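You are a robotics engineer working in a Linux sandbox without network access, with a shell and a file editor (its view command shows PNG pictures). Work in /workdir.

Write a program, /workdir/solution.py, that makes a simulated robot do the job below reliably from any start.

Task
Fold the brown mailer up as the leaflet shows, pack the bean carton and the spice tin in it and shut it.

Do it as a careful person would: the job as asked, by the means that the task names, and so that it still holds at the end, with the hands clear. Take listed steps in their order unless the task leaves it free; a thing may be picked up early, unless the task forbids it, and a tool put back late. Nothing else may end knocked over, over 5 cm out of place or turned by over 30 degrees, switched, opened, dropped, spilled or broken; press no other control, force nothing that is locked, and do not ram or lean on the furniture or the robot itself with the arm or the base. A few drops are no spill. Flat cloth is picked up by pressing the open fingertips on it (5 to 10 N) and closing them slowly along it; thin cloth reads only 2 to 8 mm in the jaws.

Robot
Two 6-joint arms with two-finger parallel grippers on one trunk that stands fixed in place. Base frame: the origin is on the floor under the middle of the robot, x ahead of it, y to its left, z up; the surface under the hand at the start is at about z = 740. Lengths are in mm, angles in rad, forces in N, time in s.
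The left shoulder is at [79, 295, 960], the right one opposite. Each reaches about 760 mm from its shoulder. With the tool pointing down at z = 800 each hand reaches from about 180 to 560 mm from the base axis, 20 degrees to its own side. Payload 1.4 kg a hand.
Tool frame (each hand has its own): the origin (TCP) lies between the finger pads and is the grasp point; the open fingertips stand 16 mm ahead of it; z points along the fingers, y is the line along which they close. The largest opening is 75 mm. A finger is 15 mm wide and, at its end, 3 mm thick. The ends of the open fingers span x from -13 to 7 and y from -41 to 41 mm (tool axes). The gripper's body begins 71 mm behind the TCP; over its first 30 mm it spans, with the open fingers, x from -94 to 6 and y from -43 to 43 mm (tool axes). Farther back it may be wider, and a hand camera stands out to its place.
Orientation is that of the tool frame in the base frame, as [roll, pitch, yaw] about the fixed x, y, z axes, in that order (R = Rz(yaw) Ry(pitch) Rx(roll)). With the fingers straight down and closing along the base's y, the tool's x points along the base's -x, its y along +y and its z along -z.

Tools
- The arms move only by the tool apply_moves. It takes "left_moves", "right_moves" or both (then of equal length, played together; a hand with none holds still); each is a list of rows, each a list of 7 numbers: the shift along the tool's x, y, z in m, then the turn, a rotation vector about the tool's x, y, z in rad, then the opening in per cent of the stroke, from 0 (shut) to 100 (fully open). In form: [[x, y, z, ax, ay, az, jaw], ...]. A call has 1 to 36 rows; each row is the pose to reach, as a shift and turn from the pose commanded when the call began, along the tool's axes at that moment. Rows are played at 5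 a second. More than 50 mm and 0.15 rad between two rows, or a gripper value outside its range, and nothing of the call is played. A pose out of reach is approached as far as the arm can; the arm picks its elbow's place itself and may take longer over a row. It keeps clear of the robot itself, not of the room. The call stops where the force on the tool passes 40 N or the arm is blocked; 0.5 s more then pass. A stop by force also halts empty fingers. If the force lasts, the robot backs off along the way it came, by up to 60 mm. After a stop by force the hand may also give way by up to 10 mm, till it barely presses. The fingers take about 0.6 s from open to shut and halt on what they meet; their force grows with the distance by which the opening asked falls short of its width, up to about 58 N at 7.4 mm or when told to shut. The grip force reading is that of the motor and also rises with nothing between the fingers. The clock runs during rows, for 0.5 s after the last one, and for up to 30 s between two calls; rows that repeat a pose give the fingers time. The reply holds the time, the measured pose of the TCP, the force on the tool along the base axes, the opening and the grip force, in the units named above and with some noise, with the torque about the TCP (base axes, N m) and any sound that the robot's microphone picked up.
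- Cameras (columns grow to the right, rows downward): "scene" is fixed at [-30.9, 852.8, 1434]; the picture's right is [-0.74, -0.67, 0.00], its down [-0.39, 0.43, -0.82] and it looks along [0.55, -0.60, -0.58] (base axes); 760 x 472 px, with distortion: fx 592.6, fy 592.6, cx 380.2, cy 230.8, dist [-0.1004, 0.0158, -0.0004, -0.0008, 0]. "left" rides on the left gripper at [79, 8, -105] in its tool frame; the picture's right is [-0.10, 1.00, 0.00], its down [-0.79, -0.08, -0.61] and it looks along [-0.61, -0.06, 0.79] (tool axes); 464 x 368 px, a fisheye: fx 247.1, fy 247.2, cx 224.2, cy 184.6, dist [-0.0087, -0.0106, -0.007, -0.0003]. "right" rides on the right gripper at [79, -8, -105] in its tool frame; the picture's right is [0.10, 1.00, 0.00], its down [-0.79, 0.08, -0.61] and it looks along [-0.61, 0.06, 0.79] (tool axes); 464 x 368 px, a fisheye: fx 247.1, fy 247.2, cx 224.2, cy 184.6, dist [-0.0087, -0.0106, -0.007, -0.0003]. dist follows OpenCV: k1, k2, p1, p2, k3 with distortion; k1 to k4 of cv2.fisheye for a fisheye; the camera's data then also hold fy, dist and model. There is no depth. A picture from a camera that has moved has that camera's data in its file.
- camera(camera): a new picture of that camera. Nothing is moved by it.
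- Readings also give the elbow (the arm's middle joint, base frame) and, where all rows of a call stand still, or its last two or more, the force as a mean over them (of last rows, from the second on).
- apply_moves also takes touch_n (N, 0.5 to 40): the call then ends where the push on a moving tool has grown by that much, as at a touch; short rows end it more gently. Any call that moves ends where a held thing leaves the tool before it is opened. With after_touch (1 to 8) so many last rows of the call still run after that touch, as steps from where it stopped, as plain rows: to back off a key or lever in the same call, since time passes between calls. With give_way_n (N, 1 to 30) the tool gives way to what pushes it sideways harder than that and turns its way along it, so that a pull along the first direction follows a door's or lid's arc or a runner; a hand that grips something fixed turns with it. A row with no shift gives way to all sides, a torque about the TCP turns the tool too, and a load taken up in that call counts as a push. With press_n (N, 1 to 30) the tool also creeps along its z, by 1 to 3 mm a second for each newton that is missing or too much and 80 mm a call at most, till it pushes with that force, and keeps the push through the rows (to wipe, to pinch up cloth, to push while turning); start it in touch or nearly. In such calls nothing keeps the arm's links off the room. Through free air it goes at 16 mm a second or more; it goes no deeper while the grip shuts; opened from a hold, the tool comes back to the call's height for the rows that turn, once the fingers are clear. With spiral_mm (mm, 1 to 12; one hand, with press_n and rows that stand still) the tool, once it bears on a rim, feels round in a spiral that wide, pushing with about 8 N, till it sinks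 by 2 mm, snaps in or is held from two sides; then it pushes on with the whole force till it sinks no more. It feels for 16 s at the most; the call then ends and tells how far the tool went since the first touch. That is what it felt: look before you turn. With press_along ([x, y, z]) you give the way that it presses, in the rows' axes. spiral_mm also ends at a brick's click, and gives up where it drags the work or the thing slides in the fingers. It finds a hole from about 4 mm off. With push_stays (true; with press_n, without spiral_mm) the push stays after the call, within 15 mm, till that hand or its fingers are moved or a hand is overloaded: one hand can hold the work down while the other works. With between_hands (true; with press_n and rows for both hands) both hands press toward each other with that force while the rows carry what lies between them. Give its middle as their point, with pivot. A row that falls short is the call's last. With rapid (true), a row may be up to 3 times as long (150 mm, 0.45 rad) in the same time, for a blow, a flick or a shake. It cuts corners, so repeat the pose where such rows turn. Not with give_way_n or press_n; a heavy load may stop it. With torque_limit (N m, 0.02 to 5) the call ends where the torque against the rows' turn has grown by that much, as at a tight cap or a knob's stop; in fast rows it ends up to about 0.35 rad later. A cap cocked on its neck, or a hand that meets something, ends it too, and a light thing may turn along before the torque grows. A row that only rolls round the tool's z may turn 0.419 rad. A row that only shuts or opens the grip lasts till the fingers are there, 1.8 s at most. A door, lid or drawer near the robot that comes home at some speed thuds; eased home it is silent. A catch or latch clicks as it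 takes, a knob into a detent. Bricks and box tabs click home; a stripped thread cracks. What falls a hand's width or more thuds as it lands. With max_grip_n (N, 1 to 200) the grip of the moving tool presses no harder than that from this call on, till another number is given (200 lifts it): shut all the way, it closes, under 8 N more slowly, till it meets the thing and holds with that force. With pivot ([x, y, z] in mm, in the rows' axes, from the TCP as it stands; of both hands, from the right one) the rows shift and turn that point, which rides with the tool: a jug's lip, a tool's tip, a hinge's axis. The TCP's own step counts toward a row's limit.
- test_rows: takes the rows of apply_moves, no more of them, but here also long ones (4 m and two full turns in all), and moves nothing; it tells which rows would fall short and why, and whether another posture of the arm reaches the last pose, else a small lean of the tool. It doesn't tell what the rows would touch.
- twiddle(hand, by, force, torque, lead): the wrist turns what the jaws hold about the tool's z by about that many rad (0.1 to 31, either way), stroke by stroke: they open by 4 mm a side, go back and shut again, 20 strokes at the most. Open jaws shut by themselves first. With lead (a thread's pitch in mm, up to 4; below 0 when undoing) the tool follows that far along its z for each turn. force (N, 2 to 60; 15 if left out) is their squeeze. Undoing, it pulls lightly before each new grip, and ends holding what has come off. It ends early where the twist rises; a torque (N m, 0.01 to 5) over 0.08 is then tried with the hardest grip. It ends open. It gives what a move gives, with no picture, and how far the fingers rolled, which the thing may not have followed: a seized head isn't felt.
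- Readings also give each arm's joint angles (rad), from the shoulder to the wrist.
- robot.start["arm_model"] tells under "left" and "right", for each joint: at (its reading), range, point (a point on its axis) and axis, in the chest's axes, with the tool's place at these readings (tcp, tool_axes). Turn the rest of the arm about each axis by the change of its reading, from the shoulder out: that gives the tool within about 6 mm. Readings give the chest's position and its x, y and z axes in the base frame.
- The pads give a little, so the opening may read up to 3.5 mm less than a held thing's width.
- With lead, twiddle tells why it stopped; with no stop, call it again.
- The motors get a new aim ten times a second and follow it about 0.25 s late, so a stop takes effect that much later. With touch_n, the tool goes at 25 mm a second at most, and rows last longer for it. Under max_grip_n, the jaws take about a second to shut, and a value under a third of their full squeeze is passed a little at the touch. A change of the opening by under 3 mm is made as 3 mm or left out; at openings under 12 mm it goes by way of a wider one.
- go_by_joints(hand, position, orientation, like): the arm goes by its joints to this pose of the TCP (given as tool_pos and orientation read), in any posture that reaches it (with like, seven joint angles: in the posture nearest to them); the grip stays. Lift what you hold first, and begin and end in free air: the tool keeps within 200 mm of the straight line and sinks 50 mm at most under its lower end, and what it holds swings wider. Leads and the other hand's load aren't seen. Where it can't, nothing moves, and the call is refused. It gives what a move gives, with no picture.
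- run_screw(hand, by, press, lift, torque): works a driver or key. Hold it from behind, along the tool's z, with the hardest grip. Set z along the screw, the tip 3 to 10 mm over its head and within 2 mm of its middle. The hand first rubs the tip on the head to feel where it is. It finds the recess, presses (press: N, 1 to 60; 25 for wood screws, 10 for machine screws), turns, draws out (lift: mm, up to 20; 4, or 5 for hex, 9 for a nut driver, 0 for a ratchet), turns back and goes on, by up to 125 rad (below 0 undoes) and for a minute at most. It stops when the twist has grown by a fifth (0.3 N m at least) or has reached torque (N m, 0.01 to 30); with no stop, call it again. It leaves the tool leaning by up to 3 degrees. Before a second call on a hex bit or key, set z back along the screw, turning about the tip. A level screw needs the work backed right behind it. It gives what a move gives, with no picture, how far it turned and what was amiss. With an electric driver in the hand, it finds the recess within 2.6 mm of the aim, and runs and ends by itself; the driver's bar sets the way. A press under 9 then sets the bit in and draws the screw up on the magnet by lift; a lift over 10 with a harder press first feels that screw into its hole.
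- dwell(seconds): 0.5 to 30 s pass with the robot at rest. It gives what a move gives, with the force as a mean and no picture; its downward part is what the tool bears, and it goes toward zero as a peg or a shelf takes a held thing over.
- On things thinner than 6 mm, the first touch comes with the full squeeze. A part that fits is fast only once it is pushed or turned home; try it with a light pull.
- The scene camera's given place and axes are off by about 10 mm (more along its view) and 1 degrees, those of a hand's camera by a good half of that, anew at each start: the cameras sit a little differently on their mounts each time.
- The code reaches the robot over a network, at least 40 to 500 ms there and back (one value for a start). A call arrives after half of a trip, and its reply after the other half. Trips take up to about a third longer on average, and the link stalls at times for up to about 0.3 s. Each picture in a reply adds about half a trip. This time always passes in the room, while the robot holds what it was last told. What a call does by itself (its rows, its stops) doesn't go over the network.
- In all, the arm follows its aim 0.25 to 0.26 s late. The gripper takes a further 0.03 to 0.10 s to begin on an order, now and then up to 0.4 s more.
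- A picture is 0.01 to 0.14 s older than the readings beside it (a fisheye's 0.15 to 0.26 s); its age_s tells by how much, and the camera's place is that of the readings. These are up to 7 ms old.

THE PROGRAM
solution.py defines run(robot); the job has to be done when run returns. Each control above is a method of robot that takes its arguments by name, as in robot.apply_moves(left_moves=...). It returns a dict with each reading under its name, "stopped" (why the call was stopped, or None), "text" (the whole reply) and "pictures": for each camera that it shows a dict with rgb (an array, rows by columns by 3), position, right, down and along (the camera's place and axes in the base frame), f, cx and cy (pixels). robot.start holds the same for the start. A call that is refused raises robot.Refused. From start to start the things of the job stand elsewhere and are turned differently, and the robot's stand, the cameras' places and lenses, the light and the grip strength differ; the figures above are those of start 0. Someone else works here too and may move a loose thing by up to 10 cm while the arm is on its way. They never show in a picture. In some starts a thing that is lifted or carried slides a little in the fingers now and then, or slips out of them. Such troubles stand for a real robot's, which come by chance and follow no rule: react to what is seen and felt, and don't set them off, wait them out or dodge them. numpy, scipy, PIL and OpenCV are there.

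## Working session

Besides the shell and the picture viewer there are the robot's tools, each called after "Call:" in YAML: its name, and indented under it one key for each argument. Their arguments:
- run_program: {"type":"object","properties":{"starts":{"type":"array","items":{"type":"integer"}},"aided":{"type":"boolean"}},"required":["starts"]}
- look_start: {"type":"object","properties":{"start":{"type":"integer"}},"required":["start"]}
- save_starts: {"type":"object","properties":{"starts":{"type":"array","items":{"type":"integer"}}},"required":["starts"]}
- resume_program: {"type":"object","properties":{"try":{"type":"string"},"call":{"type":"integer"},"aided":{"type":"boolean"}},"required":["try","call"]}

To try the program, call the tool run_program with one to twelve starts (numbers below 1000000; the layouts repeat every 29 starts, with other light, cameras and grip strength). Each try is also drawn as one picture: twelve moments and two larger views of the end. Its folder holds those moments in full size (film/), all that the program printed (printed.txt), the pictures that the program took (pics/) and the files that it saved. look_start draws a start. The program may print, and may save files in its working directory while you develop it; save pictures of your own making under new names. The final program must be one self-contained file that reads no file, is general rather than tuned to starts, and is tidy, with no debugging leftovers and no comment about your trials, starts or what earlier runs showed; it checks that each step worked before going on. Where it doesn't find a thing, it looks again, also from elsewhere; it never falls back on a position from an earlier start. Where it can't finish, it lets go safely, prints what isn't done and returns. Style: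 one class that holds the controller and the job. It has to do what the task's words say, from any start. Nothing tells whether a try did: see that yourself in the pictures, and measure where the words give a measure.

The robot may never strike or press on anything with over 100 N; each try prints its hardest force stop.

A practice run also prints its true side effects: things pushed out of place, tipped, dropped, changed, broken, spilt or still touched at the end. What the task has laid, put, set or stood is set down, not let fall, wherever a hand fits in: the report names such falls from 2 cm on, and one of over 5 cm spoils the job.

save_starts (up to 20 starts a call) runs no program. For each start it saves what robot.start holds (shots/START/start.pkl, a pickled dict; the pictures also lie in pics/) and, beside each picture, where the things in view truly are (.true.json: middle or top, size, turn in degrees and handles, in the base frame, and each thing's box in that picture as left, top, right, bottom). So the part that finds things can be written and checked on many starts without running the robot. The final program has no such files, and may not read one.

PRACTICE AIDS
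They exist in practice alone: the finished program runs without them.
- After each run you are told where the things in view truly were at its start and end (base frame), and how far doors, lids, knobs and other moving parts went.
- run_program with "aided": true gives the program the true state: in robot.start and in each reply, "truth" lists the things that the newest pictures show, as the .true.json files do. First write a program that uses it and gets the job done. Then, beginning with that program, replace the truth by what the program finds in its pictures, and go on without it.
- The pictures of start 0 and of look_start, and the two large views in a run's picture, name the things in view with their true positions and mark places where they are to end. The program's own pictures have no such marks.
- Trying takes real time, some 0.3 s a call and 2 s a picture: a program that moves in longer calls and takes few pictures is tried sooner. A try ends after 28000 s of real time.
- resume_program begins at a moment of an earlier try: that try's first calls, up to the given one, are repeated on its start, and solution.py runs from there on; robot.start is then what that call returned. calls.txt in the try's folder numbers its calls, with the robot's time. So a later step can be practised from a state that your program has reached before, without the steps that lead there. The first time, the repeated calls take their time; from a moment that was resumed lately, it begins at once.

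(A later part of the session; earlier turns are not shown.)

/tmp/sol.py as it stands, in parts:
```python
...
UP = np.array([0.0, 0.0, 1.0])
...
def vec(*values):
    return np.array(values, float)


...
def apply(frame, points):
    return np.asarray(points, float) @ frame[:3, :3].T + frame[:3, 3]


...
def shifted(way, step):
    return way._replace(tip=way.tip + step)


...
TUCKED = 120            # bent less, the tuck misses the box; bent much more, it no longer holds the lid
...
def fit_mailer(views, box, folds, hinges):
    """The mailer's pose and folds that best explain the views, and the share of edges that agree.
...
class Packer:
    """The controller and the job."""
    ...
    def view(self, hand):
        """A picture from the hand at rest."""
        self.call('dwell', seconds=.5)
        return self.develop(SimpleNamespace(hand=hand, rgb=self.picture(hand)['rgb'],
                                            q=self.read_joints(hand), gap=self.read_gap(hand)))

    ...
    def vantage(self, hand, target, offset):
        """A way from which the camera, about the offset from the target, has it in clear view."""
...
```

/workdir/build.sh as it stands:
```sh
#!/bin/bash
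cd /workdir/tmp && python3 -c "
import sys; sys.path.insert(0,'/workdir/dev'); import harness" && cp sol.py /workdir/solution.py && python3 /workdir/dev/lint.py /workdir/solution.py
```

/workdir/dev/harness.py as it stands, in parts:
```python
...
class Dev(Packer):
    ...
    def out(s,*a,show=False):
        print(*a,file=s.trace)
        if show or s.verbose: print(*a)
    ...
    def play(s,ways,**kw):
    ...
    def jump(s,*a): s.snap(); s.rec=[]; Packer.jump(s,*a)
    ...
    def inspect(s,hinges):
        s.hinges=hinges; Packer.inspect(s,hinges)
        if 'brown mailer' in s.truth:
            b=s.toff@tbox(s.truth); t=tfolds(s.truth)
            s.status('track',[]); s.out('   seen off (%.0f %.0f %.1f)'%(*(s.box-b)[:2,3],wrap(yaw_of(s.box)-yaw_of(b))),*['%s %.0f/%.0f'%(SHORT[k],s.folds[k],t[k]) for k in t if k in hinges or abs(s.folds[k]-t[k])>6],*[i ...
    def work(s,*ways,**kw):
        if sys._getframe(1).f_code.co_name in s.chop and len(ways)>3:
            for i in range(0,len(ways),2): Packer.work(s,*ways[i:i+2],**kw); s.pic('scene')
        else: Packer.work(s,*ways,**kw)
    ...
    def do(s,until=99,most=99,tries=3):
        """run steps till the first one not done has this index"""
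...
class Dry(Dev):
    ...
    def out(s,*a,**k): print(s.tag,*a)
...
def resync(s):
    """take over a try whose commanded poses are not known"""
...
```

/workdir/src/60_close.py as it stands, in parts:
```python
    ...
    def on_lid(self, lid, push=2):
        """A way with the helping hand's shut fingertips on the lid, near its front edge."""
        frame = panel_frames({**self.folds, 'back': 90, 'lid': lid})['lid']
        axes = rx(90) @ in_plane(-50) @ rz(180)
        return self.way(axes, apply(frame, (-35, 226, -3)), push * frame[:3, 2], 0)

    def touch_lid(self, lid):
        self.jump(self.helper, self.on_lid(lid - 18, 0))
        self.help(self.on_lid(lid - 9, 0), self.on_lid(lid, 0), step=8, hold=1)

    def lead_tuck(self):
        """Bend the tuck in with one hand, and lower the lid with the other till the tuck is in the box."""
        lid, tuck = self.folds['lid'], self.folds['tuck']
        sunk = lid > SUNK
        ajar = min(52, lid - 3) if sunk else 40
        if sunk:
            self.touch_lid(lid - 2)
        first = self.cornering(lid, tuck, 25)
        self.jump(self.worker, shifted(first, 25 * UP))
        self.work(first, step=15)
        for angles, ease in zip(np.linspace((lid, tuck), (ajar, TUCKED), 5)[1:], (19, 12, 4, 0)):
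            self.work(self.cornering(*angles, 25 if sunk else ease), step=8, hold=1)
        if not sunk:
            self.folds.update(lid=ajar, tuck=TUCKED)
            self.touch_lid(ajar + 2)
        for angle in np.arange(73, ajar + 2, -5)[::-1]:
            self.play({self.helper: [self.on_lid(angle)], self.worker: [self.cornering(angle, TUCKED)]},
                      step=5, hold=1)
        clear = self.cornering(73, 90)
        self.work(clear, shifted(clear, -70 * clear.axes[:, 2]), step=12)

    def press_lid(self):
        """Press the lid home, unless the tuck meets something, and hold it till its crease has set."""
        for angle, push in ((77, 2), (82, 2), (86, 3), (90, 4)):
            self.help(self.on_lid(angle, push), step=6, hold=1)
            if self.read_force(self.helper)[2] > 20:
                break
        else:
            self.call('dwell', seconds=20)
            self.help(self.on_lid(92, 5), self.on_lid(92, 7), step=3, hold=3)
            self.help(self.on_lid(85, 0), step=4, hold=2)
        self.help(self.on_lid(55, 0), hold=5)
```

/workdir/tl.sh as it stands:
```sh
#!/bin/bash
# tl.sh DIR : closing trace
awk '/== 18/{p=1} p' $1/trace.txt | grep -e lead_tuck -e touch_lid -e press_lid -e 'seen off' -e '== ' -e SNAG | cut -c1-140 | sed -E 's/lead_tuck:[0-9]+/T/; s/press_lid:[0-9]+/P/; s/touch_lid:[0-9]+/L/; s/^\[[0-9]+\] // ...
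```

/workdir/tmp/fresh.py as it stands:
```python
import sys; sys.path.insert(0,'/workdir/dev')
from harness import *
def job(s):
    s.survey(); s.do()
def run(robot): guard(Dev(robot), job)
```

```bash
cd /workdir; ls runs/153_start133 runs/155_start133/pics; ./tl.sh runs/153_start133 | head -70; cat src/25_track.py
```

```text
runs/153_start133:
calls.txt
film
film.png
pics
printed.txt
shots.pkl
sol.py
solution.py
states.pkl
trace.txt

runs/155_start133/pics:
1012_right.json
1012_right.png
1020_left.json
1020_left.png
1024_left.json
1024_left.png
1029_right.json
1029_right.png
1033_right.json
1033_right.png
1044_left.json
1044_left.png
1048_left.json
1048_left.png
1052_left.json
1052_left.png
1056_left.json
1056_left.png
1060_left.json
1060_left.png
== 18 shut the lid [938]
T r(-1 46 231.4) F(-0 2 0) g58.1/0 | 
T r(0 42 204.3) F(-1 4 0) g58.1/0 | 
T r(1 22 183.9) F(-1 4 2) g54.9/0 | lid=16 tuck=73
T r(2 6 162.2) F(-0 3 3) g44.4/1 | lid=23 tuck=92
T r(-1 -5 143.8) F(-0 0 3) g32.2/1 | 436 1 741 -85 lid=33 tuck=106
T r(-1 -10 134.6) F(-1 -0 3) g32.5/2 | 438 2 741 -85 wingR=88 lid=40 tuck=108
T r(-1 -17 123.2) F(1 -1 4) g33.2/3 | lid=46 wingL=88 tuck=110
T r(-1 -22 113.5) F(-1 -1 4) g36.8/2 | lid=51 tuck=108
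T r(-1 -25 102.1) F(0 -2 4) g36.8/3 | 439 2 741 -86 lid=58
T r(-1 -26 93.4) F(-0 -3 5) g40.6/2 | 439 2 741 -85 lid=63
T r(-0 -26 84.1) F(-0 -3 4) g43.4/1 | 440 2 741 -85 lid=68
T r(-2 -29 86.5) F(-2 1 2) g38.5/3 | 
P r(0 -44 83.4) F(1 -1 1) g70.0/0 | tuck=104
P r(-1 -45 77.3) F(1 -0 4) g70.0/0 | lid=70
P r(-2 -47 69.1) F(-0 0 4) g70.0/0 | lid=76 tuck=101
P r(-2 -49 62.3) F(2 -3 3) g70.0/0 | lid=80 tuck=98
P r(-2 -50 58.0) F(-0 0 4) g70.0/1 | lid=84 tuck=96
P r(3 -56 48.8) F(1 0 3) g70.0/1 | 439 1 741 -85 lid=91 tuck=88
P r(1 -48 65.7) F(0 0 -1) g70.0/0 | 
P r(2 -39 96.4) F(-0 -0 -2) g70.0/0 | 
   seen off (-1 0 0.1) wingR 89/89 lid 90/91 wingL 89/89 tuck 90/89 tin ton
RIMS = shape_of(BLANK, step=9)
CORNER = vec(260, 150)
LABELS = np.max([painted((480, 520), [outline + CORNER]) * number
                 for number, outline in enumerate(BLANK, 1)], 0)     # the blank's panels, by the mm
LOOPS = np.concatenate([np.c_[np.roll(part, 1), np.roll(part, -1)]   # each rim point's neighbours
                        for part in split(RIMS, np.arange(len(RIMS.points)))])
ROLLS = ((0, 0, 0), (45, 10, 0), (50, 40, 65), (90, 90, 90))       # how a side wall may come to rest


def clues(view):
    """The view's brown pixels, counted for, its other pixels, counted against, and its edges."""
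    brown = np.nan_to_num(2 * likeness(view, 'brown') - 1)
    down, right = np.gradient(view.tones[2])
    slopes = cv2.GaussianBlur(np.dstack([right ** 2, 2 * right * down, down ** 2]), (0, 0), 1)
    return SimpleNamespace(lens=view.lens, inward=inv(view.camera), brown=np.float32(brown),
                           shown=np.pad(~view.hidden & (view.tones[2] > 2.8), 1),
                           slopes=np.pad(slopes, ((1, 1), (1, 1), (0, 0))))


def in_sight(points, frames):
    """Which of the points no panel hides from the camera, all given in the camera's frame."""
    rays = points @ frames[:, :3, :3]
    eyes = inv(frames)[:, None, :3, 3]
    shares = -eyes[..., 2] / (rays[..., 2] + 1e-9)
    hits = np.clip(eyes[..., :2] + shares[..., None] * rays[..., :2] + CORNER + .5, 0, (519, 479)).astype(int)
    struck = LABELS[hits[..., 1], hits[..., 0]] == np.arange(1, len(frames) + 1)[:, None]
    return ~(struck & (shares > 0) & (shares < .992)).any(0)


def support(clue, frames):
    """How well the mailer, with its panels in these frames, explains a view; in pixels."""
    frames = clue.inward @ frames
    points = placed(RIMS, frames)
    pixels = project(clue.lens, points)
    mask = painted(clue.brown.shape, split(RIMS, pixels))
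    area = cv2.mean(clue.brown, mask)[0] * cv2.countNonZero(mask)
    column, row = np.clip(pixels + 1.5, 0, vec(*clue.shown.shape[::-1]) - 1).astype(int).T
    u, v = (pixels[LOOPS[:, 0]] - pixels[LOOPS[:, 1]]).T / 2
    length = np.hypot(u, v) + 1e-9
    crosswise, lengthwise = (np.sqrt(np.abs((clue.slopes[row, column] * np.c_[a * a, a * b, b * b]).sum(1)))
                             for a, b in ((v, -u), (u, v)))
    edges = (ramp((crosswise - lengthwise) / length, 0, .05) - .3) * length
    return area + 4 * edges[clue.shown[row, column] & in_sight(points, frames)].sum()


def climb(score, state, moves, sizes):
    """The state after steps of these sizes along the moves, for as long as the score rises."""
    best = score(state)
    for size, move, way in product(sizes, moves, (1, -1)):
        while (value := score(state + way * size * move)) > best:
            best, state = value, state + way * size * move
    return state


def confined(folds):
    """The folds as the walls allow them: a lid that is nearly shut has its flaps against them."""
    if folds['lid'] < 70:
        return folds
    lid = min(folds['lid'], 91)
    return {**folds, 'lid': lid, 'tuck': 179.5 - lid, ('wing', 1): 89, ('wing', -1): 89}


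def fit_mailer(views, box, folds, hinges):
    """The mailer's pose and folds that best explain the views, and the share of edges that agree.

    It may lie a hand's width from the box given; of its folds, only the hinges named may differ.
    """
    def unpack(state):
        return nudged(box, *state[:3] * (1, 1, .3)), confined({**folds, **dict(zip(hinges, state[3:]))})

    def framed(state):
        place, angles = unpack(state)
        return place @ np.array(list(panel_frames(angles).values()))

    def score(state):
        frames = framed(state)
        doubt = 3 * np.minimum(np.abs(state - expected)[3:], 40).sum()
        return sum(support(clue, frames) for clue in evidence) - doubt

    def bent(angles):
        return np.r_[state[:3], [angles.get(name, old) for name, old in zip(hinges, state[3:])]]

    def arrange(change):
        frames = framed(state + change)
        return [(clue.lens, clue.inward @ frames) for clue in evidence]

    evidence, expected = list(map(clues, views)), vec(0, 0, 0, *map(folds.get, hinges))
    shifts, bends = np.split(np.eye(len(expected)), [3])
    grid = product((-70, 0, 70), (-70, 0, 70), range(-140, 141, 70))
    state = max((expected + shift @ shifts for shift in grid), key=score)
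    state = climb(score, state, shifts, (24, 12, 6))
    for side in SIDES:
        state = max([state] + [bent(dict(zip(side_wall(side), angles))) for angles in ROLLS], key=score)
    moves = [*shifts, *bends] + [bends[hinges.index(PANELS[name][0])] - bend
                                 for name, bend in zip(hinges, bends) if PANELS[name][0] in hinges]
    for sizes in ((6, 3), (3, 1.5)):
        for name in hinges:
            state = max([state] + [bent({name: angle}) for angle in range(-30, 125, 5)], key=score)
        state = climb(score, state, moves, sizes)
    change, agreed = fit_edges([(likeness(view, 'brown'), MAILER) for view in views], arrange,
                               np.full(len(state), 5.0), (8, 5, 3, 3))
    return *unpack(state + change), agreed


def shown_inside(mark, view, box):
    """How much of a mark's colour the view shows in the open box, as a share of the mark's area."""
    opening, outline = (project(view.lens, apply(inv(view.camera) @ box, points)) for points in (
        sampled(PANELS['floor'][3] * .9) + 66 * UP, solid(mark.outlines[0]) + 22 * UP))
    coloured = likeness(view, mark.colour)[painted(view.hidden.shape, [opening]) > 0] > .6
    return coloured.sum() / cv2.contourArea(np.float32(outline))
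```

```bash
cd /workdir; python3 - <<'E'
p='src/60_close.py'; s=open(p).read()
a=s.index('    def lead_tuck(self):'); b=s.index('    def press_lid(self):')
s=s[:a]+'''    def lead_tuck(self):
        """Bend the tuck in between two fingertips, by eye, and lower the lid till the tuck is in the box."""
        rest, ease = (self.folds['lid'], self.folds['tuck']), -3
        first = self.cornering(*rest, 25)
        self.jump(self.worker, shifted(first, 25 * UP))
        self.work(first, step=15)
        for angles, slack in zip(np.linspace(rest, (40, TUCKED), 5)[1:], (19, 12, 4, ease)):
            self.work(self.cornering(*angles, slack), step=8, hold=1)
        self.folds.update(lid=40, tuck=TUCKED)
        self.jump(self.helper, self.vantage(self.helper, apply(self.box, (-30, -25, 125)), vec(30, 300, 100)))
        for lid in (46, 52, 57):
            self.folds = fit_mailer([self.view(self.helper)], self.box, self.folds, ['lid', 'tuck'])[1]
            ease = np.clip(ease + .6 * (self.folds['tuck'] - TUCKED), -18, 3)
            self.work(self.cornering(lid, TUCKED, ease), step=5, hold=1)
        for lid in (62, 67):
            self.work(self.cornering(lid, TUCKED, ease), step=5, hold=1)
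        self.folds.update(lid=65, tuck=TUCKED)
        self.touch_lid(66)
        self.play({self.helper: [self.on_lid(74)], self.worker: [self.cornering(69, 100)]}, step=4, hold=2)
        clear = self.cornering(66, 90)
        self.work(clear, shifted(clear, -70 * clear.axes[:, 2]), step=12)

'''+s[b:]
open(p,'w').write(s)
E
cat > tmp/job.py <<'E'
def job(s):
    resync(s)
    s.inspect(['lid','tuck',('wing',1),('wing',-1)])
    s.do(most=2)
E
python3 - <<'E'
p='/workdir/dev/harness.py'; s=open(p).read()
s=s.replace("    chop=()\n","""    chop=()
    def cornering(s,lid,tuck,ease=0):
        if sys._getframe(1).f_code.co_name=='lead_tuck' and s.aided: s.out('   lead_tuck: ask %.0f %.0f ease %.1f; seen %.0f %.0f'%(lid,tuck,ease,s.folds['lid'],s.folds['tuck']))
        return Packer.cornering(s,lid,tuck,ease)
""")
open(p,'w').write(s)
E
./mk.sh 153_start133 938; cat solution.py
```

```text
import sys; sys.path.insert(0,'/workdir/dev')
from harness import *
def job(s):
    resync(s)
    s.inspect(['lid','tuck',('wing',1),('wing',-1)])
    s.do(most=2)
def run(robot): guard(resume(robot,'153_start133',938),job)
```

Call:
resume_program:
  try: "152_start133"
  call: 945
  aided: true

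```text
start 133: the program ran to its end; ended at 1720 s after 70 calls; force stops 0; side effects: none; picture: runs/156_start133/film.png
truly, at the start (base frame, mm): brown mailer middle [471.0, -203.0, 741.0], turned -112.0 degrees; bean carton middle [567.0, 212.0, 751.0], turned -148.0 degrees; brown mailer inside top [475.0, -204.0, 743.0], turned -112.0 degrees; spice tin middle [514.0, -451.0, 749.0], turned 66.0 degrees; brown mailer right inner wall middle [392.0, -399.0, 741.0], turned to 0.0 degrees (shut 90.0, open 0.0); brown mailer right wall top middle [406.0, -365.0, 741.0], turned to 0.0 degrees (shut 90.0, open 0.0); brown mailer right front ear middle [336.0, -285.0, 741.0], turned to -0.0 degrees (shut 90.0, open 0.0); brown mailer right outer wall middle [420.0, -330.0, 741.0], turned to 0.0 degrees (shut 90.0, open 0.0); brown mailer right back ear middle [511.0, -356.0, 741.0], turned to 0.0 degrees (shut 90.0, open 0.0)
truly, at the end (base frame, mm): brown mailer right wall top middle [440.0, -101.0, 810.0], turned to 89.9 degrees (shut 90.0, open 0.0); brown mailer right lid wing middle [440.0, -93.0, 782.0], turned to 89.1 degrees (shut 90.0, open 0.0); brown mailer right outer wall middle [440.0, -105.0, 776.0], turned to 89.6 degrees (shut 90.0, open 0.0); brown mailer right inner wall middle [440.0, -97.0, 776.0], turned to 89.5 degrees (shut 90.0, open 0.0); brown mailer lid middle [434.0, -1.0, 807.0], turned to 91.1 degrees (shut 90.0, open 0.0); brown mailer left wall top middle [428.0, 99.0, 810.0], turned to 88.1 degrees (shut 90.0, open 0.0); brown mailer left outer wall middle [428.0, 102.0, 776.0], turned to 89.6 degrees (shut 90.0, open 0.0); brown mailer front wall middle [372.0, -5.0, 775.0], turned to 89.2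 degrees (shut 90.0, open 0.0); brown mailer tuck flap middle [375.0, -5.0, 774.0], turned to 88.5 degrees (shut 90.0, open 0.0); brown mailer left inner wall middle [428.0, 95.0, 776.0], turned to 91.3 degrees (shut 90.0, open 0.0); brown mailer left lid wing middle [429.0, 91.0, 782.0], turned to 89.1 degrees (shut 90.0, open 0.0); brown mailer back wall middle [495.0, 2.0, 776.0], turned to 91.1 degrees (shut 90.0, open 0.0)
truly, parts that move: brown mailer right inner wall turns from 90 (shut) to 0 (open) degrees: 0 at the start, 0 to 89.5 on the way, 89.5 at the end; brown mailer right wall top turns from 90 (shut) to 0 (open) degrees: 0 at the start, 0 to 89.9 on the way, 89.9 at the end; brown mailer right front ear turns from 90 (shut) to 0 (open) degrees: -0 at the start, -0 to -0 on the way, -0 at the end; brown mailer right outer wall turns from 90 (shut) to 0 (open) degrees: 0 at the start, 0 to 89.6 on the way, 89.6 at the end; brown mailer right back ear turns from 90 (shut) to 0 (open) degrees: 0 at the start, 0 to 0 on the way, 0 at the end; brown mailer tuck flap turns from 90 (shut) to 0 (open) degrees: 64.7 at the start, 64.7 to 124.2 on the way, 88.5 at the end; brown mailer right lid wing turns from 90 (shut) to 0 (open) degrees: 88 at the start, 88 to 89.1 on the way, 89.1 at the end; brown mailer lid turns from 90 (shut) to 0 (open) degrees: 2.8 at the start, 2.8 to 91.1 on the way, 91.1 at the end
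[1008] end | 434 -1 741 -87 innerR=90 topR=90 fearR=90 outerR=90 bearR=90 front=89 back=91 wingR=89 fearL=90 outerL=90 lid=91 bearL=90 innerL=91 topL=88 wingL=89 tuck=88
18:959
```

```bash
cd /workdir; ./tl.sh runs/156_start133
```

```text
== 18 shut the lid [959]
   lead_tuck: ask 4 61 ease 25.0; seen 4 61
T r(20 47 235.6) F(2 -3 -1) g64.0/0 | 
T r(21 43 210.3) F(-1 5 0) g64.0/0 | 
   lead_tuck: ask 13 76 ease 19.0; seen 4 61
T r(20 18 188.5) F(0 0 -1) g64.0/0 | lid=11 tuck=73
   lead_tuck: ask 22 90 ease 12.0; seen 4 61
T r(21 2 165.2) F(-1 3 2) g61.2/0 | lid=19 tuck=85
   lead_tuck: ask 31 105 ease 4.0; seen 4 61
T r(19 -8 142.5) F(-1 3 2) g58.1/0 | lid=28 tuck=94
   lead_tuck: ask 40 120 ease -3.0; seen 4 61
T r(20 -13 124.4) F(-1 1 3) g49.7/1 | lid=39 tuck=104
T l(-185 -8 217.9) F(1 -5 -0) g74.9/0 | 
   lead_tuck: ask 46 120 ease -11.2; seen 39 106
T r(19 -18 115.2) F(-0 1 4) g39.5/4 | lid=46 wingL=88 tuck=117
   lead_tuck: ask 52 120 ease -16.9; seen 45 111
T r(19 -22 106.5) F(3 0 2) g35.7/4 | 430 -3 741 -87 lid=53 tuck=124
   lead_tuck: ask 57 120 ease -16.3; seen 52 121
T r(19 -26 98.4) F(1 0 4) g35.7/4 | 430 -2 741 -87 lid=58
   lead_tuck: ask 62 120 ease -16.3; seen 52 121
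T r(19 -29 90.6) F(-1 1 2) g35.3/3 | 431 -2 741 -87 lid=64
   lead_tuck: ask 67 120 ease -16.3; seen 52 121
T r(18 -30 81.2) F(2 -2 4) g35.3/3 | 432 -1 741 -87 lid=70
L l(-36 -10 136.0) F(-0 -0 2) | tuck=122
L l(-35 -24 112.4) F(0 0 -0) | 
   lead_tuck: ask 69 100 ease 0.0; seen 65 120
T l(-35 -31 98.5) F(-1 0 3) r(22 -37 82.7) F(-1 2 -1) g58.4/0 | 434 -1 741 -87 lid=74 tuck=102
   lead_tuck: ask 66 90 ease 0.0; seen 65 120
T r(66 -67 136.6) F(-2 2 0) g58.4/0 | 
P l(-35 -33 93.8) F(-0 1 3) | lid=77
P l(-36 -36 84.1) F(-1 -1 3) | lid=82 tuck=96
P l(-37 -38 75.6) F(-0 -2 3) | lid=87 tuck=92
P l(-38 -36 68.6) F(-0 -0 5) | lid=91 tuck=88
P l(-36 -35 67.0) F(-0 -2 10) | 
P l(-36 -37 80.5) F(0 0 -2) | 
P l(-37 -17 125.8) F(1 0 -2) | 
   seen off (-1 -0 0.7) wingR 89/89 lid 91/91 wingL 89/89 tuck 88/88 ton tin
```

View /workdir/runs/156_start133/film.png

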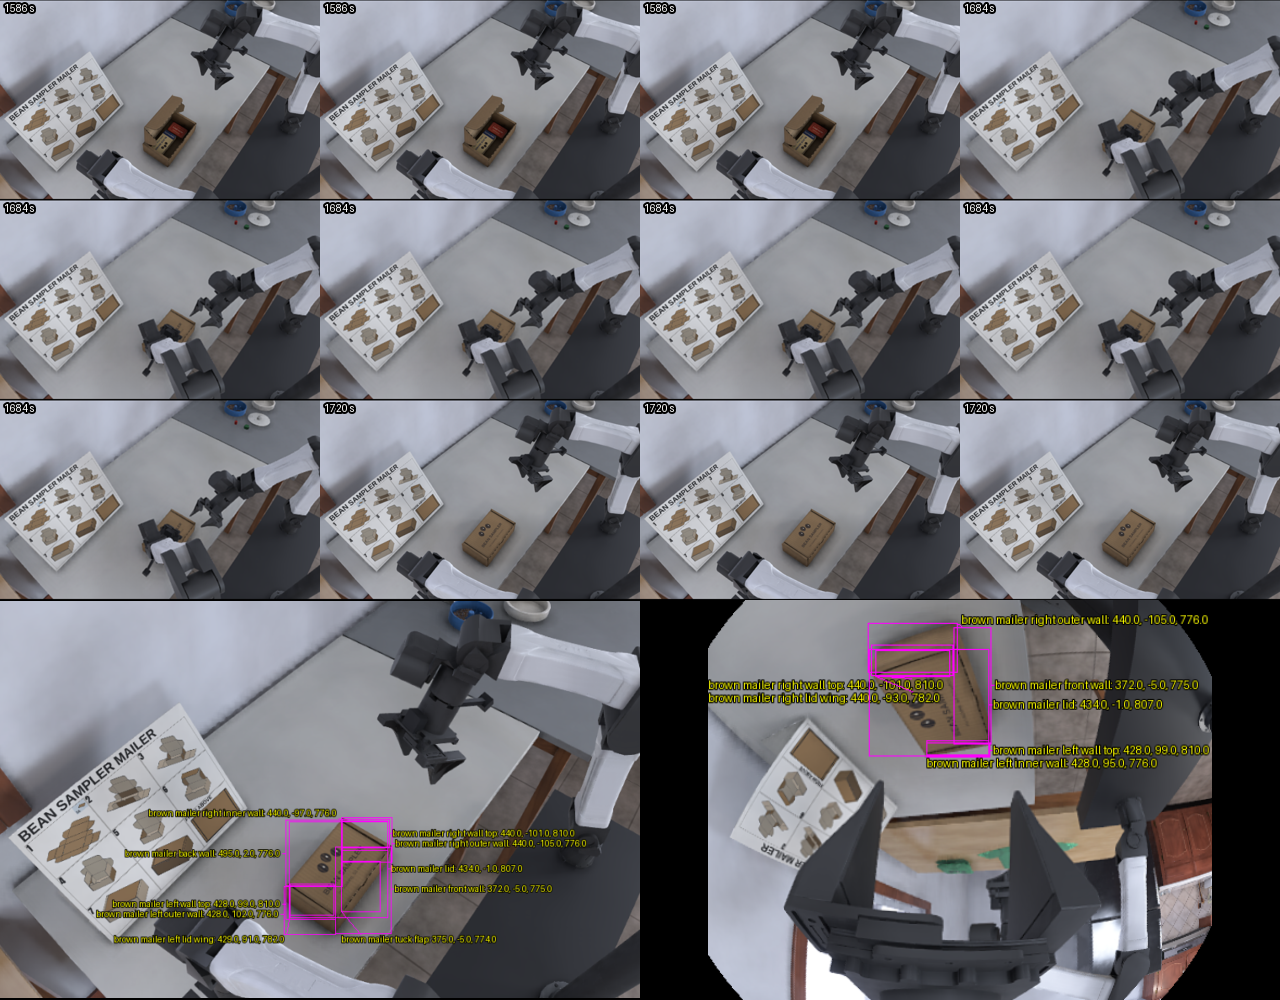

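```bash
cd /workdir; ./build.sh; cp solution.py tmp/solution_157.py; cp -r src tmp/src_157; cp tmp/fresh.py solution.py
```

```text
unused top []
unused def __init__
undefined set()
attrs set, never read set()
long [] lines 2051
```

Call:
run_program:
  starts: [144,145,146,147,148,149,150,151,152,153,154,155]
  aided: true

```text
start 144: the program ran to its end; ended at 1591 s after 920 calls; force stops 0; side effects: none; picture: runs/157_start144/film.png
truly, at the start (base frame, mm): brown mailer middle [435.0, -87.0, 741.0], turned -105.0 degrees; bean carton middle [489.0, 320.0, 751.0], turned -53.0 degrees; brown mailer inside top [439.0, -88.0, 743.0], turned -105.0 degrees; spice tin middle [554.0, -488.0, 749.0], turned 128.0 degrees; brown mailer right front ear middle [310.0, -184.0, 741.0], turned to -0.0 degrees (shut 90.0, open 0.0); brown mailer right wall top middle [388.0, -255.0, 741.0], turned to 0.0 degrees (shut 90.0, open 0.0); brown mailer right inner wall middle [378.0, -291.0, 741.0], turned to 0.0 degrees (shut 90.0, open 0.0); brown mailer right outer wall middle [398.0, -219.0, 741.0], turned to 0.0 degrees (shut 90.0, open 0.0); brown mailer right back ear middle [491.0, -235.0, 741.0], turned to 0.0 degrees (shut 90.0, open 0.0); brown mailer front wall middle [343.0, -61.0, 741.0], turned to 0.0 degrees (shut 90.0, open 0.0); brown mailer back wall middle [527.0, -112.0, 741.0], turned to -0.0 degrees (shut 90.0, open 0.0); brown mailer right lid wing middle [587.0, -250.0, 741.0], turned to 0.0 degrees (shut 90.0, open 0.0); brown mailer left front ear middle [378.0, 61.0, 741.0], turned to -0.0 degrees (shut 90.0, open 0.0); brown mailer lid middle [617.0, -137.0, 741.0], turned to -0.0 degrees (shut 90.0, open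 0.0); brown mailer left outer wall middle [471.0, 46.0, 741.0], turned to 0.0 degrees (shut 90.0, open 0.0); brown mailer left back ear middle [559.0, 11.0, 741.0], turned to 0.0 degrees (shut 90.0, open 0.0)
truly, at the end (base frame, mm): brown mailer right wall top middle [455.0, -102.0, 810.0], turned to 90.1 degrees (shut 90.0, open 0.0); brown mailer right lid wing middle [455.0, -95.0, 782.0], turned to 89.1 degrees (shut 90.0, open 0.0); brown mailer right outer wall middle [456.0, -106.0, 776.0], turned to 89.6 degrees (shut 90.0, open 0.0); brown mailer lid middle [445.0, -3.0, 807.0], turned to 91.1 degrees (shut 90.0, open 0.0); brown mailer right inner wall middle [455.0, -99.0, 776.0], turned to 89.3 degrees (shut 90.0, open 0.0); brown mailer left wall top middle [434.0, 97.0, 810.0], turned to 87.3 degrees (shut 90.0, open 0.0); brown mailer front wall middle [383.0, -9.0, 775.0], turned to 89.2 degrees (shut 90.0, open 0.0); brown mailer left outer wall middle [434.0, 100.0, 776.0], turned to 89.6 degrees (shut 90.0, open 0.0); brown mailer left inner wall middle [435.0, 93.0, 776.0], turned to 92.0 degrees (shut 90.0, open 0.0); brown mailer left lid wing middle [436.0, 89.0, 782.0], turned to 89.2 degrees (shut 90.0, open 0.0); brown mailer back wall middle [505.0, 4.0, 776.0], turned to 91.1 degrees (shut 90.0, open 0.0)
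truly, parts that move: brown mailer right front ear turns from 90 (shut) to 0 (open) degrees: -0 at the start, -62.1 to 148.5 on the way, 89.5 at the end; brown mailer right wall top turns from 90 (shut) to 0 (open) degrees: 0 at the start, 0 to 99.5 on the way, 90.1 at the end; brown mailer right inner wall turns from 90 (shut) to 0 (open) degrees: 0 at the start, -1.4 to 99.9 on the way, 89.3 at the end; brown mailer right outer wall turns from 90 (shut) to 0 (open) degrees: 0 at the start, 0 to 90.4 on the way, 89.6 at the end; brown mailer right back ear turns from 90 (shut) to 0 (open) degrees: 0 at the start, -24.1 to 168.1 on the way, 89.6 at the end; brown mailer front wall turns from 90 (shut) to 0 (open) degrees: 0 at the start, 0 to 156.5 on the way, 89.2 at the end; brown mailer back wall turns from 90 (shut) to 0 (open) degrees: -0 at the start, -0 to 147.2 on the way, 91.1 at the end; brown mailer right lid wing turns from 90 (shut) to 0 (open) degrees: 0 at the start, 0 to 159.2 on the way, 89.1 at the end
[920] end | 445 -3 741 -84 fearR=90 topR=90 innerR=89 outerR=90 bearR=90 front=89 back=91 wingR=89 fearL=90 lid=91 outerL=90 bearL=90 innerL=92 topL=87 wingL=89 tuck=88
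0:57 0:141 1:177 2:217 3:265 4:307 5:345 6:370 7:405 8:440 9:493 10:556 11:596 13:655 14:703 15:752 16:778 17:846 18:871

start 145: the program ran to its end; ended at 1970 s after 914 calls; force stops 0; side effects: none; picture: runs/157_start145/film.png
truly, at the start (base frame, mm): brown mailer middle [392.0, 30.0, 741.0], turned -156.0 degrees; bean carton middle [407.0, 427.0, 751.0], turned 111.0 degrees; brown mailer inside top [394.0, 26.0, 743.0], turned -156.0 degrees; spice tin middle [314.0, -304.0, 749.0], turned -46.0 degrees; brown mailer right back ear middle [314.0, -108.0, 741.0], turned to 0.0 degrees (shut 90.0, open 0.0); brown mailer right outer wall middle [267.0, -26.0, 741.0], turned to 0.0 degrees (shut 90.0, open 0.0); brown mailer front wall middle [354.0, 117.0, 741.0], turned to 0.0 degrees (shut 90.0, open 0.0); brown mailer right wall top middle [232.0, -41.0, 741.0], turned to 0.0 degrees (shut 90.0, open 0.0); brown mailer right lid wing middle [362.0, -192.0, 741.0], turned to 0.0 degrees (shut 90.0, open 0.0); brown mailer back wall middle [431.0, -58.0, 741.0], turned to -0.0 degrees (shut 90.0, open 0.0); brown mailer right inner wall middle [199.0, -56.0, 741.0], turned to 0.0 degrees (shut 90.0, open 0.0); brown mailer left front ear middle [471.0, 167.0, 741.0], turned to -0.0 degrees (shut 90.0, open 0.0); brown mailer lid middle [469.0, -144.0, 741.0], turned to -0.0 degrees (shut 90.0, open 0.0); brown mailer right front ear middle [238.0, 64.0, 741.0], turned to -0.0 degrees (shut 90.0, open 0.0); brown mailer left outer wall middle [518.0, 85.0, 741.0], turned to 0.0 degrees (shut 90.0, open 0.0); brown mailer left wall top middle [552.0, 100.0, 741.0], turned to 0.0 degrees (shut 90.0, open 0.0)
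truly, at the end (base frame, mm): brown mailer right wall top middle [421.0, -106.0, 810.0], turned to 89.2 degrees (shut 90.0, open 0.0); brown mailer right lid wing middle [421.0, -99.0, 782.0], turned to 89.1 degrees (shut 90.0, open 0.0); brown mailer right outer wall middle [421.0, -110.0, 776.0], turned to 89.6 degrees (shut 90.0, open 0.0); brown mailer right inner wall middle [420.0, -103.0, 776.0], turned to 90.2 degrees (shut 90.0, open 0.0); brown mailer lid middle [414.0, -6.0, 807.0], turned to 91.1 degrees (shut 90.0, open 0.0); brown mailer left wall top middle [407.0, 93.0, 810.0], turned to 89.5 degrees (shut 90.0, open 0.0); brown mailer front wall middle [352.0, -11.0, 775.0], turned to 89.2 degrees (shut 90.0, open 0.0); brown mailer left outer wall middle [407.0, 97.0, 776.0], turned to 89.6 degrees (shut 90.0, open 0.0); brown mailer left inner wall middle [407.0, 90.0, 776.0], turned to 89.9 degrees (shut 90.0, open 0.0); brown mailer left lid wing middle [408.0, 86.0, 782.0], turned to 89.1 degrees (shut 90.0, open 0.0); leaflet middle [658.0, 454.0, 873.0], turned -90.0 degrees
truly, parts that move: brown mailer right back ear turns from 90 (shut) to 0 (open) degrees: 0 at the start, -29.3 to 168.4 on the way, 89.6 at the end; brown mailer right outer wall turns from 90 (shut) to 0 (open) degrees: 0 at the start, 0 to 90.4 on the way, 89.6 at the end; brown mailer front wall turns from 90 (shut) to 0 (open) degrees: 0 at the start, 0 to 157.7 on the way, 89.2 at the end; brown mailer right wall top turns from 90 (shut) to 0 (open) degrees: 0 at the start, -0.2 to 99.8 on the way, 89.2 at the end; brown mailer right lid wing turns from 90 (shut) to 0 (open) degrees: 0 at the start, 0 to 163.6 on the way, 89.1 at the end; brown mailer back wall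 turns from 90 (shut) to 0 (open) degrees: -0 at the start, -0 to 149.3 on the way, 91.1 at the end; brown mailer right inner wall turns from 90 (shut) to 0 (open) degrees: 0 at the start, -0.9 to 110.3 on the way, 90.2 at the end; brown mailer left front ear turns from 90 (shut) to 0 (open) degrees: -0 at the start, -66.4 to 154.9 on the way, 89.5 at the end
[914] end | 414 -6 741 -86 bearR=90 outerR=90 front=89 topR=89 wingR=89 back=91 innerR=90 fearL=90 lid=91 fearR=90 outerL=90 topL=90 tuck=88 innerL=90 bearL=90 wingL=89
0:57 1:140 2:180 3:226 4:269 5:307 6:332 7:367 8:402 9:456 10:514 11:553 12:625 13:650 14:697 15:745 16:771 17:840 18:865

start 146: the program ran to its end; ended at 1570 s after 871 calls; force stops 0; side effects: none; picture: runs/157_start146/film.png
truly, at the start (base frame, mm): brown mailer middle [500.0, -110.0, 741.0], turned 6.0 degrees; bean carton middle [385.0, 253.0, 751.0], turned -91.0 degrees; brown mailer inside top [500.0, -106.0, 743.0], turned 6.0 degrees; spice tin middle [363.0, -505.0, 749.0], turned -159.0 degrees; brown mailer left front ear middle [383.0, -217.0, 741.0], turned to -0.0 degrees (shut 90.0, open 0.0); brown mailer left inner wall middle [290.0, -133.0, 741.0], turned to 0.0 degrees (shut 90.0, open 0.0); brown mailer left wall top middle [326.0, -129.0, 741.0], turned to 0.0 degrees (shut 90.0, open 0.0); brown mailer left outer wall middle [363.0, -125.0, 741.0], turned to 0.0 degrees (shut 90.0, open 0.0); brown mailer left lid wing middle [363.0, 66.0, 741.0], turned to 0.0 degrees (shut 90.0, open 0.0); brown mailer left back ear middle [363.0, -30.0, 741.0], turned to 0.0 degrees (shut 90.0, open 0.0); brown mailer front wall middle [510.0, -205.0, 741.0], turned to 0.0 degrees (shut 90.0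, open 0.0); brown mailer lid middle [480.0, 78.0, 741.0], turned to -0.0 degrees (shut 90.0, open 0.0); brown mailer tuck flap middle [471.0, 168.0, 741.0], turned to -0.0 degrees (shut 90.0, open 0.0); brown mailer back wall middle [490.0, -15.0, 741.0], turned to -0.0 degrees (shut 90.0, open 0.0); brown mailer right front ear middle [637.0, -190.0, 741.0], turned to -0.0 degrees (shut 90.0, open 0.0); brown mailer right lid wing middle [597.0, 91.0, 741.0], turned to 0.0 degrees (shut 90.0, open 0.0)
truly, at the end (base frame, mm): brown mailer right wall top middle [447.0, -107.0, 809.0], turned to 90.8 degrees (shut 90.0, open 0.0); brown mailer right lid wing middle [447.0, -99.0, 782.0], turned to 89.1 degrees (shut 90.0, open 0.0); brown mailer right outer wall middle [447.0, -110.0, 776.0], turned to 89.6 degrees (shut 90.0, open 0.0); brown mailer right inner wall middle [446.0, -103.0, 776.0], turned to 88.6 degrees (shut 90.0, open 0.0); brown mailer lid middle [438.0, -7.0, 807.0], turned to 91.1 degrees (shut 90.0, open 0.0); brown mailer left wall top middle [429.0, 93.0, 810.0], turned to 88.6 degrees (shut 90.0, open 0.0); brown mailer front wall middle [376.0, -13.0, 775.0], turned to 89.2 degrees (shut 90.0, open 0.0); brown mailer left outer wall middle [428.0, 96.0, 776.0], turned to 89.6 degrees (shut 90.0, open 0.0); brown mailer left inner wall middle [429.0, 89.0, 776.0], turned to 90.8 degrees (shut 90.0, open 0.0); brown mailer left lid wing middle [430.0, 85.0, 782.0], turned to 89.4 degrees (shut 90.0, open 0.0); leaflet middle [704.0, 260.0, 873.0], turned -75.0 degrees
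truly, parts that move: brown mailer left front ear turns from 90 (shut) to 0 (open) degrees: -0 at the start, -62 to 154.5 on the way, 89.5 at the end; brown mailer left inner wall turns from 90 (shut) to 0 (open) degrees: 0 at the start, -1.2 to 111 on the way, 90.8 at the end; brown mailer left wall top turns from 90 (shut) to 0 (open) degrees: 0 at the start, 0 to 96 on the way, 88.6 at the end; brown mailer left outer wall turns from 90 (shut) to 0 (open) degrees: 0 at the start, 0 to 90.5 on the way, 89.6 at the end; brown mailer left lid wing turns from 90 (shut) to 0 (open) degrees: 0 at the start, 0 to 172 on the way, 89.4 at the end; brown mailer left back ear turns from 90 (shut) to 0 (open) degrees: 0 at the start, -30.1 to 166.1 on the way, 89.6 at the end; brown mailer front wall turns from 90 (shut) to 0 (open) degrees: 0 at the start, 0 to 156.5 on the way, 89.2 at the end; brown mailer lid turns from 90 (shut) to 0 (open) degrees: -0 at the start, -32.6 to 91.1 on the way, 91.1 at the end
[871] end | 438 -7 741 -85 fearL=90 innerL=91 topL=89 outerL=90 wingL=89 bearL=90 front=89 lid=91 tuck=88 back=91 fearR=90 wingR=89 bearR=90 outerR=90 topR=91 innerR=89
0:57 1:119 2:159 3:206 4:247 5:286 6:311 7:346 8:381 9:433 10:510 11:548 13:608 14:654 15:702 16:728 17:797 18:822

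start 147: the program ran to its end; ended at 1807 s after 928 calls; force stops 0; side effects: none; picture: runs/157_start147/film.png
truly, at the start (base frame, mm): brown mailer middle [457.0, -102.0, 741.0], turned -133.0 degrees; bean carton middle [328.0, 281.0, 751.0], turned -33.0 degrees; brown mailer inside top [460.0, -105.0, 743.0], turned -133.0 degrees; spice tin middle [373.0, -355.0, 749.0], turned 41.0 degrees; brown mailer right outer wall middle [364.0, -203.0, 741.0], turned to 0.0 degrees (shut 90.0, open 0.0); brown mailer right wall top middle [338.0, -230.0, 741.0], turned to 0.0 degrees (shut 90.0, open 0.0); brown mailer right back ear middle [440.0, -259.0, 741.0], turned to 0.0 degrees (shut 90.0, open 0.0); brown mailer right inner wall middle [313.0, -257.0, 741.0], turned to 0.0 degrees (shut 90.0, open 0.0); brown mailer right front ear middle [301.0, -131.0, 741.0], turned to -0.0 degrees (shut 90.0, open 0.0); brown mailer back wall middle [527.0, -167.0, 741.0], turned to -0.0 degrees (shut 90.0, open 0.0); brown mailer front wall middle [387.0, -37.0, 741.0], turned to 0.0 degrees (shut 90.0, open 0.0); brown mailer right lid wing middle [517.0, -317.0, 741.0], turned to 0.0 degrees (shut 90.0, open 0.0); brown mailer lid middle [596.0, -231.0, 741.0], turned to -0.0 degrees (shut 90.0, open 0.0); brown mailer left outer wall middle [551.0, -1.0, 741.0], turned to 0.0 degrees (shut 90.0, open 0.0); brown mailer left back ear middle [613.0, -72.0, 741.0], turned to 0.0 degrees (shut 90.0, open 0.0); brown mailer left front ear middle [475.0, 56.0, 741.0], turned to -0.0 degrees (shut 90.0, open 0.0)
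truly, at the end (base frame, mm): brown mailer right wall top middle [447.0, -106.0, 810.0], turned to 89.1 degrees (shut 90.0, open 0.0); brown mailer right lid wing middle [447.0, -98.0, 782.0], turned to 89.1 degrees (shut 90.0, open 0.0); brown mailer right outer wall middle [447.0, -109.0, 776.0], turned to 89.6 degrees (shut 90.0, open 0.0); brown mailer right inner wall middle [446.0, -102.0, 776.0], turned to 90.3 degrees (shut 90.0, open 0.0); brown mailer lid middle [436.0, -6.0, 807.0], turned to 91.1 degrees (shut 90.0, open 0.0); brown mailer left wall top middle [426.0, 94.0, 810.0], turned to 87.9 degrees (shut 90.0, open 0.0); brown mailer front wall middle [375.0, -13.0, 775.0], turned to 89.2 degrees (shut 90.0, open 0.0); brown mailer left outer wall middle [426.0, 97.0, 776.0], turned to 89.6 degrees (shut 90.0, open 0.0); brown mailer left inner wall middle [426.0, 90.0, 776.0], turned to 91.5 degrees (shut 90.0, open 0.0); brown mailer left lid wing middle [427.0, 86.0, 782.0], turned to 89.1 degrees (shut 90.0, open 0.0)
truly, parts that move: brown mailer right outer wall turns from 90 (shut) to 0 (open) degrees: 0 at the start, 0 to 90.4 on the way, 89.6 at the end; brown mailer right wall top turns from 90 (shut) to 0 (open) degrees: 0 at the start, 0 to 98.9 on the way, 89.1 at the end; brown mailer right back ear turns from 90 (shut) to 0 (open) degrees: 0 at the start, -29.2 to 167.1 on the way, 89.6 at the end; brown mailer right inner wall turns from 90 (shut) to 0 (open) degrees: 0 at the start, -1.6 to 110.2 on the way, 90.3 at the end; brown mailer right front ear turns from 90 (shut) to 0 (open) degrees: -0 at the start, -57.3 to 145.2 on the way, 89.5 at the end; brown mailer back wall turns from 90 (shut) to 0 (open) degrees: -0 at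 the start, -0 to 149.2 on the way, 91.1 at the end; brown mailer front wall turns from 90 (shut) to 0 (open) degrees: 0 at the start, 0 to 154.9 on the way, 89.2 at the end; brown mailer right lid wing turns from 90 (shut) to 0 (open) degrees: 0 at the start, 0 to 158.8 on the way, 89.1 at the end
[928] end | 436 -6 741 -84 outerR=90 topR=89 bearR=90 innerR=90 fearR=90 back=91 front=89 wingR=89 lid=91 outerL=90 bearL=90 fearL=90 tuck=88 topL=88 innerL=92 wingL=89
0:57 0:136 1:172 2:211 3:258 4:300 5:338 6:363 7:398 8:433 9:487 10:547 11:586 13:662 14:711 15:759 16:785 17:854 18:879

start 148: the program ran to its end; ended at 2724 s after 1441 calls; force stops 0; side effects: none; picture: runs/157_start148/film.png
truly, at the start (base frame, mm): brown mailer middle [452.0, -4.0, 741.0], turned -64.0 degrees; bean carton middle [418.0, 373.0, 751.0], turned 166.0 degrees; brown mailer inside top [455.0, -2.0, 743.0], turned -64.0 degrees; spice tin middle [515.0, -398.0, 749.0], turned -27.0 degrees; brown mailer left front ear middle [311.0, 70.0, 741.0], turned to -0.0 degrees (shut 90.0, open 0.0); brown mailer left wall top middle [376.0, 153.0, 741.0], turned to 0.0 degrees (shut 90.0, open 0.0); brown mailer left outer wall middle [392.0, 120.0, 741.0], turned to 0.0 degrees (shut 90.0, open 0.0); brown mailer left inner wall middle [360.0, 186.0, 741.0], turned to 0.0 degrees (shut 90.0, open 0.0); brown mailer front wall middle [366.0, -46.0, 741.0], turned to 0.0 degrees (shut 90.0, open 0.0); brown mailer right front ear middle [423.0, -160.0, 741.0], turned to -0.0 degrees (shut 90.0, open 0.0); brown mailer left back ear middle [481.0, 152.0, 741.0], turned to 0.0 degrees (shut 90.0, open 0.0); brown mailer right outer wall middle [512.0, -128.0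, 741.0], turned to 0.0 degrees (shut 90.0, open 0.0); brown mailer back wall middle [538.0, 38.0, 741.0], turned to -0.0 degrees (shut 90.0, open 0.0); brown mailer right wall top middle [528.0, -161.0, 741.0], turned to 0.0 degrees (shut 90.0, open 0.0); brown mailer right inner wall middle [544.0, -195.0, 741.0], turned to 0.0 degrees (shut 90.0, open 0.0); brown mailer left lid wing middle [572.0, 184.0, 741.0], turned to 0.0 degrees (shut 90.0, open 0.0)
truly, at the end (base frame, mm): brown mailer middle [433.0, -8.0, 741.0], turned -89.0 degrees; bean carton middle [557.0, 458.0, 751.0], turned -133.0 degrees; brown mailer inside top [437.0, -8.0, 743.0], turned -89.0 degrees; spice tin middle [434.0, -62.0, 752.0], turned 0.0 degrees; brown mailer tuck flap middle [500.0, -6.0, 960.0], turned to 0.1 degrees (shut 90.0, open 0.0); brown mailer right lid wing middle [499.0, -124.0, 870.0], turned to 0.0 degrees (shut 90.0, open 0.0); brown mailer right wall top middle [435.0, -108.0, 809.0], turned to 91.1 degrees (shut 90.0, open 0.0); brown mailer lid middle [497.0, -7.0, 869.0], turned to -1.2 degrees (shut 90.0, open 0.0); brown mailer left lid wing middle [495.0, 111.0, 870.0], turned to 0.0 degrees (shut 90.0, open 0.0); brown mailer right outer wall middle [435.0, -111.0, 776.0], turned to 89.6 degrees (shut 90.0, open 0.0); brown mailer right inner wall middle [435.0, -104.0, 776.0], turned to 88.3 degrees (shut 90.0, open 0.0); brown mailer left wall top middle [431.0, 92.0, 810.0], turned to 87.6 degrees (shut 90.0, open 0.0); brown mailer left outer wall middle [431.0, 96.0, 776.0], turned to 89.6 degrees (shut 90.0, open 0.0); brown mailer front wall middle [371.0, -9.0, 775.0], turned to 89.4 degrees (shut 90.0, open 0.0); brown mailer left inner wall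 middle [431.0, 89.0, 776.0], turned to 91.8 degrees (shut 90.0, open 0.0); brown mailer back wall middle [495.0, -7.0, 776.0], turned to 89.4 degrees (shut 90.0, open 0.0)
truly, parts that move: brown mailer left front ear turns from 90 (shut) to 0 (open) degrees: -0 at the start, -53.6 to 147.9 on the way, 89.5 at the end; brown mailer left wall top turns from 90 (shut) to 0 (open) degrees: 0 at the start, 0 to 89.1 on the way, 87.6 at the end; brown mailer left outer wall turns from 90 (shut) to 0 (open) degrees: 0 at the start, -0.5 to 90.6 on the way, 89.6 at the end; brown mailer left inner wall turns from 90 (shut) to 0 (open) degrees: 0 at the start, -1.2 to 120.2 on the way, 91.8 at the end; brown mailer front wall turns from 90 (shut) to 0 (open) degrees: 0 at the start, 0 to 154 on the way, 89.4 at the end; brown mailer right front ear turns from 90 (shut) to 0 (open) degrees: -0 at the start, -53.6 to 149.5 on the way, 89.5 at the end; brown mailer left back ear turns from 90 (shut) to 0 (open) degrees: 0 at the start, -26.4 to 161.7 on the way, 89.5 at the end; brown mailer right outer wall turns from 90 (shut) to 0 (open) degrees: 0 at the start, 0 to 90.4 on the way, 89.6 at the end
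Trouble: the bean carton cannot be picked up
Trouble: the bean carton cannot be picked up
Trouble: the bean carton cannot be picked up
Trouble: the bean carton cannot be picked up
Trouble: the bean carton cannot be picked up
SNAG again and again: pack the bean carton
[]
[1441] end | 433 -8 741 -89 fearL=90 topL=88 outerL=90 innerL=92 front=89 fearR=90 bearL=90 outerR=90 back=89 topR=91 innerR=88 bearR=90 lid=-1
0:57 0:140 1:177 2:216 3:264 4:306 5:344 6:369 7:404 8:440 6:493 9:524 10:588 11:627 13:684 14:736 14:873 14:1021 14:1170 14:1317

start 149: the program ran to its end; ended at 1593 s after 926 calls; force stops 0; side effects: none; picture: runs/157_start149/film.png
truly, at the start (base frame, mm): brown mailer middle [310.0, -58.0, 741.0], turned -135.0 degrees; bean carton middle [241.0, 250.0, 751.0], turned -81.0 degrees; brown mailer inside top [312.0, -61.0, 743.0], turned -135.0 degrees; spice tin middle [321.0, -505.0, 749.0], turned 67.0 degrees; brown mailer front wall middle [242.0, 10.0, 741.0], turned to 0.0 degrees (shut 90.0, open 0.0); brown mailer left front ear middle [334.0, 99.0, 741.0], turned to -0.0 degrees (shut 90.0, open 0.0); brown mailer left outer wall middle [407.0, 39.0, 741.0], turned to 0.0 degrees (shut 90.0, open 0.0); brown mailer right front ear middle [153.0, -81.0, 741.0], turned to -0.0 degrees (shut 90.0, open 0.0); brown mailer left wall top middle [434.0, 65.0, 741.0], turned to 0.0 degrees (shut 90.0, open 0.0); brown mailer back wall middle [377.0, -126.0, 741.0], turned to -0.0 degrees (shut 90.0, open 0.0); brown mailer right outer wall middle [212.0, -155.0, 741.0], turned to 0.0 degrees (shut 90.0, open 0.0); brown mailer right back ear middle [285.0, -215.0, 741.0], turned to 0.0 degrees (shut 90.0, open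 0.0); brown mailer left inner wall middle [460.0, 91.0, 741.0], turned to 0.0 degrees (shut 90.0, open 0.0); brown mailer left back ear middle [466.0, -35.0, 741.0], turned to 0.0 degrees (shut 90.0, open 0.0); brown mailer right wall top middle [185.0, -181.0, 741.0], turned to 0.0 degrees (shut 90.0, open 0.0); brown mailer right inner wall middle [159.0, -207.0, 741.0], turned to 0.0 degrees (shut 90.0, open 0.0)
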